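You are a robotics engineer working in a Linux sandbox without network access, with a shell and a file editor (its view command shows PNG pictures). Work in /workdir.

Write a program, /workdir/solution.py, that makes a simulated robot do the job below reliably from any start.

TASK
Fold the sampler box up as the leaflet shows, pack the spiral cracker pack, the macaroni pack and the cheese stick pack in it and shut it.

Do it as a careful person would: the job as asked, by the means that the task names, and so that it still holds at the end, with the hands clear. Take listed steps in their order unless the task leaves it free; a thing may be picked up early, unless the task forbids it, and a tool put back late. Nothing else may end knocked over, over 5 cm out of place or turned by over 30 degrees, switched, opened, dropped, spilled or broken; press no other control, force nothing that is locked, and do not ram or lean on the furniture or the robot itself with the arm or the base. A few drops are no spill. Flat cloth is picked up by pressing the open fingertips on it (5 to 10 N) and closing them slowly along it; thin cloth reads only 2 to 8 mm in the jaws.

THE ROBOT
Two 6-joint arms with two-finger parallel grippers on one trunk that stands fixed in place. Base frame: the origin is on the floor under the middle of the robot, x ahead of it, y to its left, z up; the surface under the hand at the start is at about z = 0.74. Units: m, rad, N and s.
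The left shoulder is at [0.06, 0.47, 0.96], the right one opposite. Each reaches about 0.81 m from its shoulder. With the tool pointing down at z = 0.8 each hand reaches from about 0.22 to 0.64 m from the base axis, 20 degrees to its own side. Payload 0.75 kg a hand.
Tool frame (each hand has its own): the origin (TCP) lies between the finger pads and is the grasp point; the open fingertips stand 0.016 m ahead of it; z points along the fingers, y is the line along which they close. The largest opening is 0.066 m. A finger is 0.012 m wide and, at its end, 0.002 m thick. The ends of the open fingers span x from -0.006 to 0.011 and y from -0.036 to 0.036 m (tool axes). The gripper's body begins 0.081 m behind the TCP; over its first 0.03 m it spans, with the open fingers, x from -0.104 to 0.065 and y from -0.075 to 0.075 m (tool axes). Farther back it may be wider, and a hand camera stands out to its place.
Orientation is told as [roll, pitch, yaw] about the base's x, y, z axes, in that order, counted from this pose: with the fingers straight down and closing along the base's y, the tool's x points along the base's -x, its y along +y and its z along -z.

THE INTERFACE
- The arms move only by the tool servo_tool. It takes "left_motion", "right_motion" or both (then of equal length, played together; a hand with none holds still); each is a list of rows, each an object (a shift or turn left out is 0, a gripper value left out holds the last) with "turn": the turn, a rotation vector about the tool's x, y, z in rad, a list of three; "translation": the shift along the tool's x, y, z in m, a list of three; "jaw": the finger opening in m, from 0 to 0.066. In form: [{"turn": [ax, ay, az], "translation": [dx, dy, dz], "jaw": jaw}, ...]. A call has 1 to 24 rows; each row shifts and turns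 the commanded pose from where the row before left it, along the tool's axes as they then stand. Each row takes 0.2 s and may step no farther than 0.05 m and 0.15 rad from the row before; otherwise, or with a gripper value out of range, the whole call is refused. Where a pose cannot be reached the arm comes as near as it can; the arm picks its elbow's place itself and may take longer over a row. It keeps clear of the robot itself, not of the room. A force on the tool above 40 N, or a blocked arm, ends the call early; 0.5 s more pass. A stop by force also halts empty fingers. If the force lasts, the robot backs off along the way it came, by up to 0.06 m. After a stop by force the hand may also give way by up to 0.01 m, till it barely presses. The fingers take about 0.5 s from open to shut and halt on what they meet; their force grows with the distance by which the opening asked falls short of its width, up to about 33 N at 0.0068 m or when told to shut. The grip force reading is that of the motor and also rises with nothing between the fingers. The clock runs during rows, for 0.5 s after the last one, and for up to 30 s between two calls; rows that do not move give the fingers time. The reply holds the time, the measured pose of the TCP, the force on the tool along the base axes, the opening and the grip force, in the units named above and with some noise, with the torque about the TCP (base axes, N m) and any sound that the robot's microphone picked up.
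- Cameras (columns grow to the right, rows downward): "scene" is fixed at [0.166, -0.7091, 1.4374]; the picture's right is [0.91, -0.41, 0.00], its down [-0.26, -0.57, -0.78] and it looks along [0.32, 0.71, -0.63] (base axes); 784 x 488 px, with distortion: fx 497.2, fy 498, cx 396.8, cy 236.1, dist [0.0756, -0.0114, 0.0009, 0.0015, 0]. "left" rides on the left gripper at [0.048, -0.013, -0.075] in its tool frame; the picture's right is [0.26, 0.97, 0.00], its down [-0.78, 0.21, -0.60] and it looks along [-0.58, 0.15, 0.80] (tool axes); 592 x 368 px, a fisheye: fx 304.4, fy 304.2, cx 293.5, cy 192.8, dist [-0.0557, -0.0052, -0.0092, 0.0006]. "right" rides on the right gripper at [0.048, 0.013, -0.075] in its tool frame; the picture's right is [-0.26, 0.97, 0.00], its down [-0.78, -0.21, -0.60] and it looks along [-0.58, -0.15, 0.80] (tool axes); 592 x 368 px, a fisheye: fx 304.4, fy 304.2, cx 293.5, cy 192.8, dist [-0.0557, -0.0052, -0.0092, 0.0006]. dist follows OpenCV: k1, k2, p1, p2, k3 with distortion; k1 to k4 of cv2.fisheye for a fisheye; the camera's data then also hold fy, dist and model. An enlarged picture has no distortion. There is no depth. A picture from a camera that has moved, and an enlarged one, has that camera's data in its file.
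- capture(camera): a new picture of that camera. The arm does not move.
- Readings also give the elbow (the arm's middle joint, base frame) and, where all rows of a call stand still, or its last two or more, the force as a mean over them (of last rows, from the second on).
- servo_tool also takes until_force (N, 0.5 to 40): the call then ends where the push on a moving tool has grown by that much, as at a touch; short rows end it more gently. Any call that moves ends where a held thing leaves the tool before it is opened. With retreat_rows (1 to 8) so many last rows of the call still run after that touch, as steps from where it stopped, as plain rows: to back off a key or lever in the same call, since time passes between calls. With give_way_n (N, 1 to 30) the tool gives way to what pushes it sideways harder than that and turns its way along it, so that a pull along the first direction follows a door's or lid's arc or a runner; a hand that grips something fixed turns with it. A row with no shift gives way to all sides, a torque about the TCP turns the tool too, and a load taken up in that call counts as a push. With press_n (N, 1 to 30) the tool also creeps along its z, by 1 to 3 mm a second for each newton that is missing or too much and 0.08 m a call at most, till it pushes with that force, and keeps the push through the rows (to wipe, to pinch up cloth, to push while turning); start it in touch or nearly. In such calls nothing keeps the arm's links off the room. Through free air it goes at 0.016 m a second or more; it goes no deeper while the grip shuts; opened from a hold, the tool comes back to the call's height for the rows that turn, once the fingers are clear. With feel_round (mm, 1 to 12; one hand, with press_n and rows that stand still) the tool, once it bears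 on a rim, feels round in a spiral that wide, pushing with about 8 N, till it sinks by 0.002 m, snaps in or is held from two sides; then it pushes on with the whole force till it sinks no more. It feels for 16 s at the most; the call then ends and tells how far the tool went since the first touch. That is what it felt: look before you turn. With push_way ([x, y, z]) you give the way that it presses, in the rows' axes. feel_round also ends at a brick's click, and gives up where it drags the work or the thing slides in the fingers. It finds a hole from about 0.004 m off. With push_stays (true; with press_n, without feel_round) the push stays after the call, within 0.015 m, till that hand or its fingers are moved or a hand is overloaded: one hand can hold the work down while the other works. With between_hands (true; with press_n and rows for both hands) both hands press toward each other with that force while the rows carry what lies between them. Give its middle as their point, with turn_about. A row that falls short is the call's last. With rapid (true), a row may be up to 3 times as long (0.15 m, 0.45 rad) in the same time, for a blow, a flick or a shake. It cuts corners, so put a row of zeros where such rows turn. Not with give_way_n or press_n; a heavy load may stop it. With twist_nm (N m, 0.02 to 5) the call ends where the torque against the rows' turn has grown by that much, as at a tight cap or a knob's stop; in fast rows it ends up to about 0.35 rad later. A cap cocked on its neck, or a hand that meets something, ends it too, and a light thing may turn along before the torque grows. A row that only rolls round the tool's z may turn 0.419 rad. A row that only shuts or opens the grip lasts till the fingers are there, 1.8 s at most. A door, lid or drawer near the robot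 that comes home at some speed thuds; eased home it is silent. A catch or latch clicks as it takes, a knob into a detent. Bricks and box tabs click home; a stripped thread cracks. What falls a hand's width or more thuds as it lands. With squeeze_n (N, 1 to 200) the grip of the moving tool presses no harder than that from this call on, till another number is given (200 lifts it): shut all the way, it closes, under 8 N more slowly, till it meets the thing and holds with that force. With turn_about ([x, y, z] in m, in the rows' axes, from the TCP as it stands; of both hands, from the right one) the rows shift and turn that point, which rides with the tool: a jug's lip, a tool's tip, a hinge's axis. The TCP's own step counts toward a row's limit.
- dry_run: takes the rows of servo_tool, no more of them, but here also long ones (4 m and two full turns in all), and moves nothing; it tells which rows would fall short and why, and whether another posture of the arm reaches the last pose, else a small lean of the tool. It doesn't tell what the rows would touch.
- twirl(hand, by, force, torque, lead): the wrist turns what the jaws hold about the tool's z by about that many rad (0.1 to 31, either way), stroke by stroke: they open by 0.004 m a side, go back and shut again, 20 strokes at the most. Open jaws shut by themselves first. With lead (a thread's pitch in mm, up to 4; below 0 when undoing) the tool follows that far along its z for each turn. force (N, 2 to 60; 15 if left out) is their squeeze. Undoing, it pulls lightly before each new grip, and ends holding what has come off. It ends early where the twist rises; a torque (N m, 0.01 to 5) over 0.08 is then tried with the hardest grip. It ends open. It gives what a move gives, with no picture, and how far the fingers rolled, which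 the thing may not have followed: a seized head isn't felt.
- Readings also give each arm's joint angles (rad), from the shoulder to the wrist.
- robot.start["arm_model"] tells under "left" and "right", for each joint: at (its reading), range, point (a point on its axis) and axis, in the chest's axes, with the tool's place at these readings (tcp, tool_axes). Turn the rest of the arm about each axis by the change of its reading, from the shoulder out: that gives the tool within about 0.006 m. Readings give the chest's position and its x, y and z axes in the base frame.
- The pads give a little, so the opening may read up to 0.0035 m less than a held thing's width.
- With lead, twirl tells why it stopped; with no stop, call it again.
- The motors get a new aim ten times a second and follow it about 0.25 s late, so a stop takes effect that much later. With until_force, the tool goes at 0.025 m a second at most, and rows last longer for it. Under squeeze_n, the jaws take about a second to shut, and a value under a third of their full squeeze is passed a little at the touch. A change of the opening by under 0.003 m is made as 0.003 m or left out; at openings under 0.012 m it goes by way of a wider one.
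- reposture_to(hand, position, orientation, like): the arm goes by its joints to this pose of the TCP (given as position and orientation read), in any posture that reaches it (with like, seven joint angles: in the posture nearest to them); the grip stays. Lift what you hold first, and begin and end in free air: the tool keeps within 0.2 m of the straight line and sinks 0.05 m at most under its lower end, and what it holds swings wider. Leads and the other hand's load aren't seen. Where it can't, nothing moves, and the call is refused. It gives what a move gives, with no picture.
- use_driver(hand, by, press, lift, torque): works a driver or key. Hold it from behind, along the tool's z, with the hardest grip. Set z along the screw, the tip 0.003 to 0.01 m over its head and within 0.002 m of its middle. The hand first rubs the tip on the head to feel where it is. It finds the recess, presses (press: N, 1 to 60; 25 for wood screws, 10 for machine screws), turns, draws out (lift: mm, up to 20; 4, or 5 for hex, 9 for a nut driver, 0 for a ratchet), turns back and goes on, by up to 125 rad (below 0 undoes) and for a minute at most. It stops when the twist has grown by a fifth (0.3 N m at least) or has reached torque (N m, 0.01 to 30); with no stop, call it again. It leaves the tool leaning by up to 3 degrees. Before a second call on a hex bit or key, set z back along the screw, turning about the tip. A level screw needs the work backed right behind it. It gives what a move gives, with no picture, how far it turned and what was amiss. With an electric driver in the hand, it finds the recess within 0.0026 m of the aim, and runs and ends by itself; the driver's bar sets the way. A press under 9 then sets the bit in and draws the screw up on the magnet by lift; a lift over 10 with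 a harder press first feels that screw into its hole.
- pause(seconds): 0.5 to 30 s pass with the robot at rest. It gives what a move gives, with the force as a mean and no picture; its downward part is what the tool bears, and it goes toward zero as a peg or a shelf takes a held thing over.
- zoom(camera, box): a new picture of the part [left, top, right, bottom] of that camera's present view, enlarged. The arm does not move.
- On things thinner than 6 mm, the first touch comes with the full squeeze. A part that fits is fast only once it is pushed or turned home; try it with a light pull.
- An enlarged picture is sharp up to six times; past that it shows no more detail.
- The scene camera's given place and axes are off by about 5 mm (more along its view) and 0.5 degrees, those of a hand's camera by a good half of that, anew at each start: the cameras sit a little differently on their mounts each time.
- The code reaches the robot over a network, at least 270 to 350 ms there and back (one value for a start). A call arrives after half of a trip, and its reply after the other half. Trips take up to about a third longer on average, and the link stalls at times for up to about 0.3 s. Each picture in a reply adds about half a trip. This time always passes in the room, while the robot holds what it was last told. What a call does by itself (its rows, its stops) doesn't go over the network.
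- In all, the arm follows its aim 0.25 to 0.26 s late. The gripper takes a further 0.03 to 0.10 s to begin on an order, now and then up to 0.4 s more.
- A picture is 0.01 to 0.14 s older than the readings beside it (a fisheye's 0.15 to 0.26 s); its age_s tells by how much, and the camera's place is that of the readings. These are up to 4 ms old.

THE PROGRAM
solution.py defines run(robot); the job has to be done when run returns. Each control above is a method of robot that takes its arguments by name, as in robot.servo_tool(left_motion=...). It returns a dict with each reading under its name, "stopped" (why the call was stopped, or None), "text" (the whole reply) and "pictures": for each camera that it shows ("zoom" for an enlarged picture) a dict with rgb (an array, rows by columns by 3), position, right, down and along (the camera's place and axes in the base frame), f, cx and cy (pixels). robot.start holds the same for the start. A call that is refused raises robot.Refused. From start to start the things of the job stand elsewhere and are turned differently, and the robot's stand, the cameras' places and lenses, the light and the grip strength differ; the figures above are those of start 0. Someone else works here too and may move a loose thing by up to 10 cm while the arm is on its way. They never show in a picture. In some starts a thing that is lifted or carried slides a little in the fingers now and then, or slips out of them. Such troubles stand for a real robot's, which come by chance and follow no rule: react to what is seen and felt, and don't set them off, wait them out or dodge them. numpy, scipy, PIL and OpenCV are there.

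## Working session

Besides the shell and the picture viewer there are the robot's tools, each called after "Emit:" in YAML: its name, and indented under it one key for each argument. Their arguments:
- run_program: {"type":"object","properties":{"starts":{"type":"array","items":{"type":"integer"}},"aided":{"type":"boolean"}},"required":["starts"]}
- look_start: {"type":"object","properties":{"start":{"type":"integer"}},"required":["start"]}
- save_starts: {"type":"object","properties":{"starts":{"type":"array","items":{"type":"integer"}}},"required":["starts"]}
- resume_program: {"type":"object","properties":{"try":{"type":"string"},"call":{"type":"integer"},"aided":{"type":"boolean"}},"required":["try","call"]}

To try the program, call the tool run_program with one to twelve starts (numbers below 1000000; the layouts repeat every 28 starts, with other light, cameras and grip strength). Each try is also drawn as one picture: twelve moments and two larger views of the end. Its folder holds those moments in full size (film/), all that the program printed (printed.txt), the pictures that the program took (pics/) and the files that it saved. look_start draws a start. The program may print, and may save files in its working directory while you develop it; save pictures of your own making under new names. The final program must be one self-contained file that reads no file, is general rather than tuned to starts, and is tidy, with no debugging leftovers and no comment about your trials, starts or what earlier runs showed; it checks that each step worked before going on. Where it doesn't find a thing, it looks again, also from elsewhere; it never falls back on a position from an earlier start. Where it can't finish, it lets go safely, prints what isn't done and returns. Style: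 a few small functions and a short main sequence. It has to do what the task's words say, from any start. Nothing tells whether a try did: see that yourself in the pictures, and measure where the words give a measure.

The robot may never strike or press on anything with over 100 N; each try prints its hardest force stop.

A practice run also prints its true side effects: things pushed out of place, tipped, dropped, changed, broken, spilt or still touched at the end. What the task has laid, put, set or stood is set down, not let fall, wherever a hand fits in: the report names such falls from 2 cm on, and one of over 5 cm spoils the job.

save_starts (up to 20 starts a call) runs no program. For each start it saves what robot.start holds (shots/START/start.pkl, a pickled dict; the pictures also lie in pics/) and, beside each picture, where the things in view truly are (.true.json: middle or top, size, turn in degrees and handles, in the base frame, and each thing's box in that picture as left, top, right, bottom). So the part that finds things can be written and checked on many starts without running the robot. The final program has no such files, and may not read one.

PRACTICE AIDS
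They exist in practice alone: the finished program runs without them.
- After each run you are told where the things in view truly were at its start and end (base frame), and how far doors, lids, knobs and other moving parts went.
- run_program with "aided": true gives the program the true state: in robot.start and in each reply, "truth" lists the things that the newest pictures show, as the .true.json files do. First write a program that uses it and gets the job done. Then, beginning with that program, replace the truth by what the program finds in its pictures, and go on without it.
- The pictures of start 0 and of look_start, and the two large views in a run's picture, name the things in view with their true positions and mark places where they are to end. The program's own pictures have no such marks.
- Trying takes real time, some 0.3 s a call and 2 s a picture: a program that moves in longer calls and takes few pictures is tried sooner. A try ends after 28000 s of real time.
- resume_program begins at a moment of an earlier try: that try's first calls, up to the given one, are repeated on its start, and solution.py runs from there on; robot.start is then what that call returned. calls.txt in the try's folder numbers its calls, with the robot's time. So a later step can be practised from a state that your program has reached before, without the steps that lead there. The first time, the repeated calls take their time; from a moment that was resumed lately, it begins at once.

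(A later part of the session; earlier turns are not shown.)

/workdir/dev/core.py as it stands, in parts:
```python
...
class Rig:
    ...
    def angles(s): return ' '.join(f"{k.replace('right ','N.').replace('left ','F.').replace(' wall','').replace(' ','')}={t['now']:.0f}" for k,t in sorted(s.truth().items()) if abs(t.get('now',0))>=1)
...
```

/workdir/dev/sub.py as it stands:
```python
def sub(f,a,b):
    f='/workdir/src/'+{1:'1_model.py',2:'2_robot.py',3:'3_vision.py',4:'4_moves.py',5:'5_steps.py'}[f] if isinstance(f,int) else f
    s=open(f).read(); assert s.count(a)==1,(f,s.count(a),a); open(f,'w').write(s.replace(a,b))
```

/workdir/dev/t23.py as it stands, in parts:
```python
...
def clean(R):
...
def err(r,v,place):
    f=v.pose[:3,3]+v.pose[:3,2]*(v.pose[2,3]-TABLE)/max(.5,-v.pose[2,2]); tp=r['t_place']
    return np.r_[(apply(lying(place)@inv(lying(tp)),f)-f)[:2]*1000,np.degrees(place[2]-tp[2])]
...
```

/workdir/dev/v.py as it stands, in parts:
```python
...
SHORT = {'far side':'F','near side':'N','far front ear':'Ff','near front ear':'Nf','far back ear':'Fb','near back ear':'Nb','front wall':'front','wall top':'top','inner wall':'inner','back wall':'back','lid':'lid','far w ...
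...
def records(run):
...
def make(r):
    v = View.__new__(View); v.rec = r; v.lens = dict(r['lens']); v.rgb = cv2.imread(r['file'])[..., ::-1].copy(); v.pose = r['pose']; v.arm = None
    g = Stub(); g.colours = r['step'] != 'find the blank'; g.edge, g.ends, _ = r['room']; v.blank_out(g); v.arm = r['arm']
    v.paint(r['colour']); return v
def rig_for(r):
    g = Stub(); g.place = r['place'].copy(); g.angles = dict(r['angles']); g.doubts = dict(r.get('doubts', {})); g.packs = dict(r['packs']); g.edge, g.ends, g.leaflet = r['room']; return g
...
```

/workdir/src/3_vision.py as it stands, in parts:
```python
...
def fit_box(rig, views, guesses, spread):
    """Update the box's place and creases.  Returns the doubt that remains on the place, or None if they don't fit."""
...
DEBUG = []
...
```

```bash
cd /workdir && cat dev/sub.py; cat > dev/t28.py <<'E'
# the last inspect of whole runs: error and angles
import sys; sys.path.insert(0,'/workdir/dev')
from v import *
from t23 import clean, err
for run in sys.argv[1:]:
    R=[r for r in clean(records(run)) if r['step']=='shut the lid' and 'inspect' in r['who']]
    for r in R[-1:]:
        v=make(r); g=rig_for(r); g.doubts['front wall']=0; g.angles['front wall']=90
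        d=fit_box(g,[v],[g.place],0.01)
        print(run,d and round(d*1000,1),[(x[0],round(float(x[1]),2)) for x in DEBUG],np.round(err(r,v,g.place),1),{SHORT[k]:(round(g.angles[k]),round(r['t_all'][k])) for k in ('back wall','lid','flap')}, 'slope',round(180-g.angles['back wall']-g.angles['lid'],1))
E
python3 dev/t28.py 074_start33 074_start34 074_start36 074_start38 074_start40; time python3 dev/t23.py local 074_start33 074_start34 074_start36 074_start38 074_start40 | tail -22
python3 - <<'E'
import sys; sys.path.insert(0,'dev')
from sub import sub
sub(3,"for d in (3, 6)) == 0","for d in (0.5, 3, 6)) == 0")
E
python3 dev/t28.py 074_start33 074_start34 074_start36 074_start38 074_start40;  python3 dev/t23.py local 074_start33 074_start34 074_start36 074_start38 074_start40 | tail -22
```

```text
def sub(f,a,b):
    f='/workdir/src/'+{1:'1_model.py',2:'2_robot.py',3:'3_vision.py',4:'4_moves.py',5:'5_steps.py'}[f] if isinstance(f,int) else f
    s=open(f).read(); assert s.count(a)==1,(f,s.count(a),a); open(f,'w').write(s.replace(a,b))
074_start33 0.8 [(np.int64(154), 0.0)] [-1.   0.9 -0.2] {'back': (85, 88), 'lid': (93, 93), 'flap': (87, 86)} slope 1.8
074_start34 0.3 [(np.int64(219), 0.0)] [-1.4  4.3 -0.1] {'back': (81, 88), 'lid': (97, 94), 'flap': (87, 86)} slope 2.0
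074_start36 0.3 [(np.int64(210), 0.02)] [-0.7  2.9 -0.2] {'back': (80, 88), 'lid': (98, 93), 'flap': (87, 87)} slope 2.2
074_start38 0.8 [(np.int64(152), 0.0)] [-2.   1.5 -0.2] {'back': (85, 88), 'lid': (93, 94), 'flap': (87, 86)} slope 1.7
074_start40 0.3 [(np.int64(216), 0.0)] [ 0.5  4.5 -0.1] {'back': (81, 88), 'lid': (97, 93), 'flap': (87, 87)} slope 1.8
start38 41 locate:883<break_in<stand_up FAIL m15 w0.37 [-6.1 -4.3  2.5] {}
start38 72 locate:883<stand_up<fold_win 0.7 m71 w0.00 [-0.1 -0.8 -0.1] {'Nb': (88, 96)}
start38 73 locate:883<break_in<stand_up 1.2 m47 w0.00 [ 0.7 -1.3 -0.1] {'Nb': (88, 96)}
start38 74 locate:883<break_in<stand_up 1.4 m41 w0.00 [ 0.6 -1.7  0.1] {'Nb': (88, 96)}
start38 75 locate:883<break_in<stand_up 1.3 m39 w0.00 [ 0.4 -0.7  0.1] {'Nb': (88, 95)}
start38 76 look:858<inspect<check 0.4 m93 w0.00 [ 0.8 -0.4  0.1] {'Nb': (88, 95)}
start38 86 locate:883<carry<put_in FAIL m47 w0.24 [ 0.3 -1.2 -0. ] {}
start40 54 locate:883<break_in<stand_up 1.1 m43 w0.00 [3.8 0.  0.1] {}
start40 57 locate:883<press_tabs_home<r 0.4 m78 w0.00 [-0.3  3.9  0. ] {'Ff': (96, 90)}
start40 58 look:858<inspect<check 2.4 m105 w0.00 [ 1.8 -1.6  0. ] {'Ff': (96, 90)}
start40 59 look:858<inspect<check 0.5 m213 w0.00 [-0.  -0.1  0.4] {'Ff': (96, 90)}
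start40 78 locate:883<carry<put_in 0.8 m50 w0.08 [ 0.8  1.2 -0.2] {}
start40 79 look:858<inspect<put_in 0.6 m148 w0.00 [ 0.9  1.3 -0. ] {'Nb': (88, 94)}
start40 83 locate:883<carry<put_in 1.0 m44 w0.01 [ 0.8  2.4 -0.1] {'Nb': (88, 94)}
start40 84 look:858<inspect<put_in 0.6 m115 w0.00 [ 0.7  1.2 -0.2] {'Nb': (88, 94)}
start40 88 locate:883<carry<put_in 0.8 m52 w0.02 [-0.1  0.3 -0.2] {'Nb': (88, 94)}
start40 89 look:858<inspect<put_in 0.5 m169 w0.00 [-0.1  2.  -0. ] {'Nb': (87, 94)}
start40 91 locate:883<hold<steady_box 0.7 m73 w0.00 [ 0.2  2.  -0. ] {'Nb': (87, 94)}
start40 92 locate:883<raise_lid<traced 0.7 m56 w0.00 [-0.6  0.8  0. ] {'Nb': (87, 94)}
start40 93 look:858<inspect<check 0.3 m181 w0.00 [-0.1 -0.2 -0.1] {'Nb': (87, 94)}
start40 94 look:858<inspect<shut_lid 0.3 m216 w0.00 [ 0.5  4.5 -0.1] {'back': (81, 88)}
n 312 accepted 309.0 good 306 wrong pct of good [0.   0.   0.05 0.24] time 0.22197782611235595
074_start33 0.8 [(np.int64(128), 0.0)] [-0.9  0.7 -0.2] {'back': (85, 88), 'lid': (94, 93), 'flap': (87, 86)} slope 0.9
074_start34 0.6 [(np.int64(147), 0.0)] [-0.7  1.6 -0.2] {'back': (84, 88), 'lid': (95, 94), 'flap': (87, 86)} slope 0.7
074_start36 0.8 [(np.int64(125), 0.03)] [-0.1 -0.1 -0.2] {'back': (84, 88), 'lid': (96, 93), 'flap': (87, 87)} slope 0.8
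074_start38 0.8 [(np.int64(129), 0.0)] [-1.8  1.5 -0.2] {'back': (85, 88), 'lid': (94, 94), 'flap': (87, 86)} slope 0.9
074_start40 0.7 [(np.int64(141), 0.0)] [ 1.3  1.8 -0.2] {'back': (84, 88), 'lid': (95, 93), 'flap': (87, 87)} slope 0.5
start38 41 locate:883<break_in<stand_up FAIL m15 w0.37 [-6.1 -4.3  2.5] {}
start38 72 locate:883<stand_up<fold_win 0.7 m71 w0.00 [-0.1 -0.7 -0.1] {'Nb': (88, 96)}
start38 73 locate:883<break_in<stand_up 1.2 m47 w0.00 [ 0.7 -1.3 -0.1] {'Nb': (88, 96)}
start38 74 locate:883<break_in<stand_up 1.4 m41 w0.00 [ 0.6 -1.7  0.1] {'Nb': (88, 96)}
start38 75 locate:883<break_in<stand_up 1.3 m39 w0.00 [ 0.4 -0.7  0.1] {'Nb': (88, 95)}
start38 76 look:858<inspect<check 0.4 m91 w0.00 [ 0.8 -0.4  0.1] {'Nb': (88, 95)}
start38 86 locate:883<carry<put_in FAIL m44 w0.24 [ 0.3 -1.2 -0. ] {}
start38 100 locate:883<raise_lid<traced FAIL m43 w0.32 [ 0.4 -0.3 -0.1] {'Nw': (91, 98)}
start40 54 locate:883<break_in<stand_up 1.1 m42 w0.00 [4.4 0.5 0.1] {}
start40 57 locate:883<press_tabs_home<r 0.7 m48 w0.00 [1.2 2.4 0.2] {'Ff': (96, 90)}
start40 58 look:858<inspect<check 2.4 m93 w0.00 [ 1.8 -1.4  0. ] {'Ff': (96, 90)}
start40 59 look:858<inspect<check 0.5 m146 w0.00 [ 1.  -0.1  0.3] {'Ff': (96, 90)}
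start40 70 look:858<inspect<check 0.3 m110 w0.00 [ 0.6 -0.6  0. ] {'Nb': (88, 94)}
start40 78 locate:883<carry<put_in 0.9 m34 w0.08 [ 0.6  1.2 -0.2] {}
start40 83 locate:883<carry<put_in 1.0 m36 w0.01 [ 0.9  2.2 -0.1] {'Nb': (88, 94)}
start40 84 look:858<inspect<put_in 0.6 m106 w0.00 [ 0.7  1.2 -0.2] {'Nb': (88, 94)}
start40 88 locate:883<carry<put_in 0.8 m49 w0.02 [-0.4  1.3 -0. ] {'Nb': (88, 94)}
start40 89 look:858<inspect<put_in 0.6 m161 w0.00 [-0.1  2.1 -0. ] {'Nb': (87, 94)}
start40 91 locate:883<hold<steady_box 0.7 m46 w0.00 [0.1 0.4 0. ] {'Nb': (87, 94)}
start40 92 locate:883<raise_lid<traced 0.8 m49 w0.00 [-0.6  1.  -0. ] {'Nb': (87, 94)}
start40 93 look:858<inspect<check 0.3 m180 w0.00 [-0.1 -0.2 -0.2] {'Nb': (87, 94)}
n 312 accepted 308.0 good 310 wrong pct of good [0.   0.   0.08 0.32] time 0.22901450747098678
real	1m15.356s
user	1m14.617s
sys	0m0.865s
```

```bash
cd /workdir && sed -i 's/for d in (0.5, 3, 6)) == 0/for d in (1.2, 3, 6)) == 0/' src/3_vision.py && python3 dev/t28.py 074_start33 074_start34 074_start36 074_start38 074_start40;  python3 dev/t23.py local 074_start33 074_start34 074_start36 074_start38 074_start40 | grep -v "'Nb': (8., 9.)}$" | tail -12; cat dev/mk.sh dev/smoke.py dev/fake2.py
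```

```text
074_start33 0.8 [(np.int64(154), 0.0)] [-0.6  0.7 -0.2] {'back': (85, 88), 'lid': (94, 93), 'flap': (87, 86)} slope 0.9
074_start34 0.5 [(np.int64(191), 0.0)] [-1.6  1.5 -0.1] {'back': (85, 88), 'lid': (94, 94), 'flap': (87, 86)} slope 1.0
074_start36 0.6 [(np.int64(178), 0.03)] [-0.5  0.3 -0.2] {'back': (83, 88), 'lid': (96, 93), 'flap': (87, 87)} slope 1.0
074_start38 0.8 [(np.int64(152), 0.0)] [-1.3  1.4 -0.1] {'back': (86, 88), 'lid': (94, 94), 'flap': (87, 86)} slope 0.8
074_start40 0.6 [(np.int64(184), 0.0)] [ 0.4  1.7 -0.1] {'back': (85, 88), 'lid': (95, 93), 'flap': (87, 87)} slope 0.9
start34 30 locate:883<hold<fold_side FAIL m19 w0.00 [-2.4 -0.  -0.2] {}
start36 55 locate:883<break_in<stand_up 1.1 m40 w0.00 [ 0.7 -0.3  0. ] {'Nf': (95, 87)}
start36 58 locate:883<press_tabs_home<r 0.5 m68 w0.00 [ 0.4  3.8 -0.3] {}
start36 82 locate:883<carry<put_in 2.3 m62 w0.08 [-0.7  1.7 -0.4] {}
start38 41 locate:883<break_in<stand_up FAIL m15 w0.37 [-6.1 -4.3  2.5] {}
start38 86 locate:883<carry<put_in FAIL m47 w0.24 [ 0.3 -1.2 -0. ] {}
start40 54 locate:883<break_in<stand_up 1.1 m43 w0.00 [3.8 0.  0.1] {}
start40 57 locate:883<press_tabs_home<r 0.6 m68 w0.00 [-0.2  2.   0.2] {'Ff': (96, 90)}
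start40 58 look:858<inspect<check 2.4 m103 w0.00 [ 1.9 -1.6  0. ] {'Ff': (96, 90)}
start40 59 look:858<inspect<check 0.5 m212 w0.00 [-0.  -0.1  0.4] {'Ff': (96, 90)}
start40 78 locate:883<carry<put_in 0.8 m50 w0.08 [ 0.8  1.2 -0.2] {}
n 312 accepted 309.0 good 309 wrong pct of good [0.   0.   0.05 0.24] time 0.22553217945954737
#!/bin/bash
# dev/mk.sh 'aid_box=1,aid_pack=1' [run-prefix step]...  -> solution.py with hooks
cd /workdir; r=""; conf=$1; shift; ps=""
while [ -n "$1" ]; do p=$(ls -d /workdir/runs/$1* | head -1)/step$(printf %02d $2).pkl; ps="$ps${ps:+:}$p"; python3 -c "import pickle;print('$p','call',pickle.load(open('$p','rb'))['D']['n'])"; shift 2; done
[ -n "$ps" ] && r=",resume='$ps'"
{ cat src/[0-9]_*.py; echo; echo "CONF = dict($conf$r)"; cat dev/hooks.py; cat dev/extra.py 2>/dev/null; } > solution.py; python3 -c "import ast;ast.parse(open('/workdir/solution.py').read())"
# replays the start's reply: only checks that the code runs as far as it can
import pickle,glob,json,os,runpy,sys
os.makedirs('/tmp/smoke',exist_ok=True); os.chdir('/tmp/smoke'); os.system('rm -f *.txt')
st=pickle.load(open('/workdir/shots/0/start.pkl','rb')); T={}
for f in glob.glob('/workdir/shots/0/pics/*.true.json'):
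    d=json.load(open(f)); d=d if isinstance(d,list) else d.get('things',d)
    for t in d: T[t['name']]=t
st['truth']=list(T.values()); st['stopped']=None; st['text']=''
class R:
    start=st; n=0
    class Refused(Exception): pass
    def capture(s,**k): return s.servo_tool()
    def pause(s,**k): return st
    def servo_tool(s,**k):
        s.n+=1
        if s.n>30: raise s.Refused('enough')
        return st
runpy.run_path('/workdir/solution.py')['run'](R())
# offline kinematic check of src/*.py: python3 dev/fake2.py [-v] [-x X] starts...
import sys,os,glob,json,pickle,time,traceback
import numpy as np
src=''.join(open(f).read() for f in sorted(glob.glob('/workdir/src/[0-9]_*.py')))
G={'__name__':'sol'}; exec(compile(src,'sol','exec'),G); globals().update({k:v for k,v in G.items() if not k.startswith('__')})
VERB='-v' in sys.argv
def truth(s):
    T={}
    for f in glob.glob(f'/workdir/shots/{s}/pics/*.true.json'):
        d=json.load(open(f)); d=d if isinstance(d,list) else d.get('things',d)
        for t in d: T[t['name']]=t
    return T
S={}
def caller():
    f=sys._getframe(2); names=[]
    while f:
        if f.f_code.co_filename=='sol' and f.f_code.co_name not in('go','play','persist','run'): names.append(f.f_code.co_name+(':%d'%f.f_lineno if not names else ''))
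        f=f.f_back
    return '<'.join(names[:3])
def play(rig,plans,**kw):
    rows={}
    for arm,plan in plans.items():
        starts=[arm.sent]+[q for q,_ in plan]
        rows[arm]=[(p,j) for st,(q,j) in zip(starts,plan) for p in arm.between(st,q)]
    n=max(map(len,rows.values())); st={}; who=caller()
    def note(k,v): st[k]=min(st.get(k,9),v)
    things=rig.things() if who.startswith('travel') and rig.place is not None else None
    for i in range(n):
        for arm,pl in rows.items():
            q,j=pl[min(i,len(pl)-1)]; arm.q=arm.sent=q
            if j is not None: arm.width=max(j,3)
        if rig.leaflet is None or (i%2 and i<n-1): continue
        for arm in rows:
            q=arm.q if (i<n-1 and not np.any(arm.push)) else arm.aim; h=arm.name[0]
            note(h+'lim',np.minimum(q-arm.limits[0],arm.limits[1]-q).min()+0.05); note(h+'q4',q[4]); note(h+'elbow',q[2])
            hand,fore,dist=arm.body(q,arm.width); oh,of,od=arm.other.body(arm.other.aim if arm.other not in rows or np.any(arm.other.push) else arm.other.q,arm.other.width)
            note(h+'room',min(S['room'](hand).min(),S['room'](fore).min()-0.04)); note(h+'plat',np.maximum(hand[:,0]-0.185,hand[:,2]-0.84).min())
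            note(h+'hands',min(dist(oh),od(hand))); note(h+'arms',min(dist(of)-.035,od(fore)-.035,np.linalg.norm(fore[:,None]-of,axis=2).min()-.07))
            note(h+'body',hand[:120,2].min()-0.74)
            if things is not None: note(h+'things',dist(things))
    for arm in rows:
        arm.q=arm.aim; arm.reading=arm.forward(arm.q)[0]; arm.force=-arm.push*1.5; arm.grip=5
        if arm.width<4 and 'close_on' in who and 'pick_up' in who: arm.width=37
        if arm.width<4 and who.startswith('roll_inner'): arm.width=10
    rig.clicks+=(not os.environ.get('NOCLICK') or False); S['t']+=0.2*n+0.9*((n+23)//24); S['calls']+=(n+23)//24
    if os.environ.get('GAPS') and any(k in who for k in os.environ['GAPS'].split('|')): print('   ',who,*[f'{k}={v:.3f}' for k,v in st.items() if k[1:] in('hands','arms','body','elbow','q4')])
    lim={'lim':0.08,'q4':0.25,'elbow':0.3,'hands':0.008,'arms':0.01,'plat':0.008,'room':0.012,'body':0.005,'things':0.008}
    bad={k:round(float(v),3) for k,v in st.items() if v<lim[k[1:]]}
    if bad or VERB: print('   ',S['step'],'|',who,*([f'{a.name[0]}{np.round(a.q,2)}' for a in rows] if VERB else []),*[f'{k}={v}' for k,v in bad.items()])
class FView:
    def __init__(s,rig,arm=None):
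        s.arm=arm; S['pics']+=1; S['t']+=0.5
        if arm: 
            m=axes(unit(vec(-0.58,0.15*arm.side,0.8)),vec(0.26*arm.side,0.97,0)); s.pose=arm.tip()@rigid(vec(0.048,-0.013*arm.side,-0.075-TIP),m)
def f_fit_box(rig,views,guesses,spread): return 0.001
def f_fit_pack(rig,view,name,near=None):
    if name in rig.packs and name in S['moved']: S['packs'][name]=rig.packs[name]
    T=S['packs'][name]; p=apply(np.linalg.inv(view.pose),T[:3,3])
    return T if p[2]>0 and np.hypot(p[0],p[1])/p[2]<0.9 else None
def f_survey(rig):
    t=S['truth']; b=t['sampler box']; rig.place=vec(*b['centre'][:2],np.radians((b['yaw']+360)%360-180))
    rig.edge=0.205+0.05*int('2212221001201122022230210113'[S.get('s',13)]); yc=t['sampler box leaflet']['centre'][1] if 'sampler box leaflet' in t else rig.place[1]-0.1
    rig.leaflet=(rig.edge+0.34,yc-0.21,yc+0.21); rig.ends=(yc-0.66,yc+0.66)
    foot=rig.leaflet
    def room(points):
        x,y,z=points.T; sheet=np.maximum(foot[0]-0.005+0.25*np.minimum(z-TABLE,0.35)-x,np.maximum(y-foot[2],foot[1]-y)); return np.minimum(sheet,rig.edge+0.435-x)
    S['room']=room
    if 'cal' in sys.argv:
        rig.play({arm:arm.plan([parked(arm)]) for arm in rig.arms}); keep=rig.leaflet; rig.leaflet=rig.edge+0.335,-1,1
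        for arm in rig.arms:
            for T in calibration_poses(arm): arm.travel(T)
            park(arm)
        rig.leaflet=keep
    else: rig.play({arm:arm.plan([parked(arm)]) for arm in rig.arms})
carry_=G['carry']
def f_carry(arm,name,a,b,into_box=False):
    r=carry_(arm,name,a,b,into_box); rig=arm.rig
    S['moved'].add(name); S['packs'][name]=rig.packs[name]
    return r
pinch=Crease.pinch
Crease.pinch=lambda *a: pinch(*a) or True
Crease.felt_angle=lambda s:160
Rig.play=play; Rig.pause=lambda rig,s:S.__setitem__('t',S['t']+s+0.4)
G.update(rough_place=lambda v,p,*a:p,View=FView,fit_box=f_fit_box,fit_pack=f_fit_pack,carry=f_carry)
for s in [int(a) for a in sys.argv[1:] if a.isdigit()]:
    class R: start=pickle.load(open(f'/workdir/shots/{s}/start.pkl','rb'))
    t=truth(s); S.update(s=s,truth=t,t=0,calls=0,pics=0,moved=set(),packs={n:lying((*t[n]['centre'][:2],np.radians(t[n]['yaw']))) if n in t else lying((.45,.5 if 'cheese' not in n else -.45,0)) for n in LABELS})
    rig=Rig(R); t0=time.time(); print('START',s)
    for what,step,*args in STEPS:
        S['step']=what
        if os.environ.get('ONLY') and step is not survey and step is not find_packs and os.environ['ONLY'] not in what: continue
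        try: (f_survey if step is survey else step)(rig,*args)
        except Trouble as e:
            tb=traceback.extract_tb(sys.exc_info()[2]); print('  TROUBLE',what,e,'<'.join(f'{f.name}:{f.lineno}' for f in tb[::-1][1:5])); 
            if step in(survey,find_packs) or 'far side' in what: break
            try: withdraw(rig)
            except Trouble as e: print('  withdraw',e)
        if what=='fold the far side up': print('    place',np.round(rig.place,3),'edge',rig.edge)
    print(f"  robot {S['t']:.0f}s calls {S['calls']} pics {S['pics']} cpu {time.time()-t0:.0f}s")
```

```bash
cd /workdir && sed -i 's/^class FView:/class FView:\n    def paint(s,c): pass/' dev/fake2.py && dev/mk.sh 'aid_box=0,aid_pack=0' && python3 dev/smoke.py 2>&1 | tail -3; python3 dev/fake2.py 2 9 2>&1 | grep -v "lplat=0.007\|lroom=0.012\|llim=0.0[56]" | tail -20
```

```text
stopped enough
START 2
    place [0.382 0.034 0.   ] edge 0.255
  robot 898s calls 303 pics 79 cpu 6s
START 9
    place [0.382 0.034 0.   ] edge 0.255
  robot 900s calls 302 pics 79 cpu 6s
```

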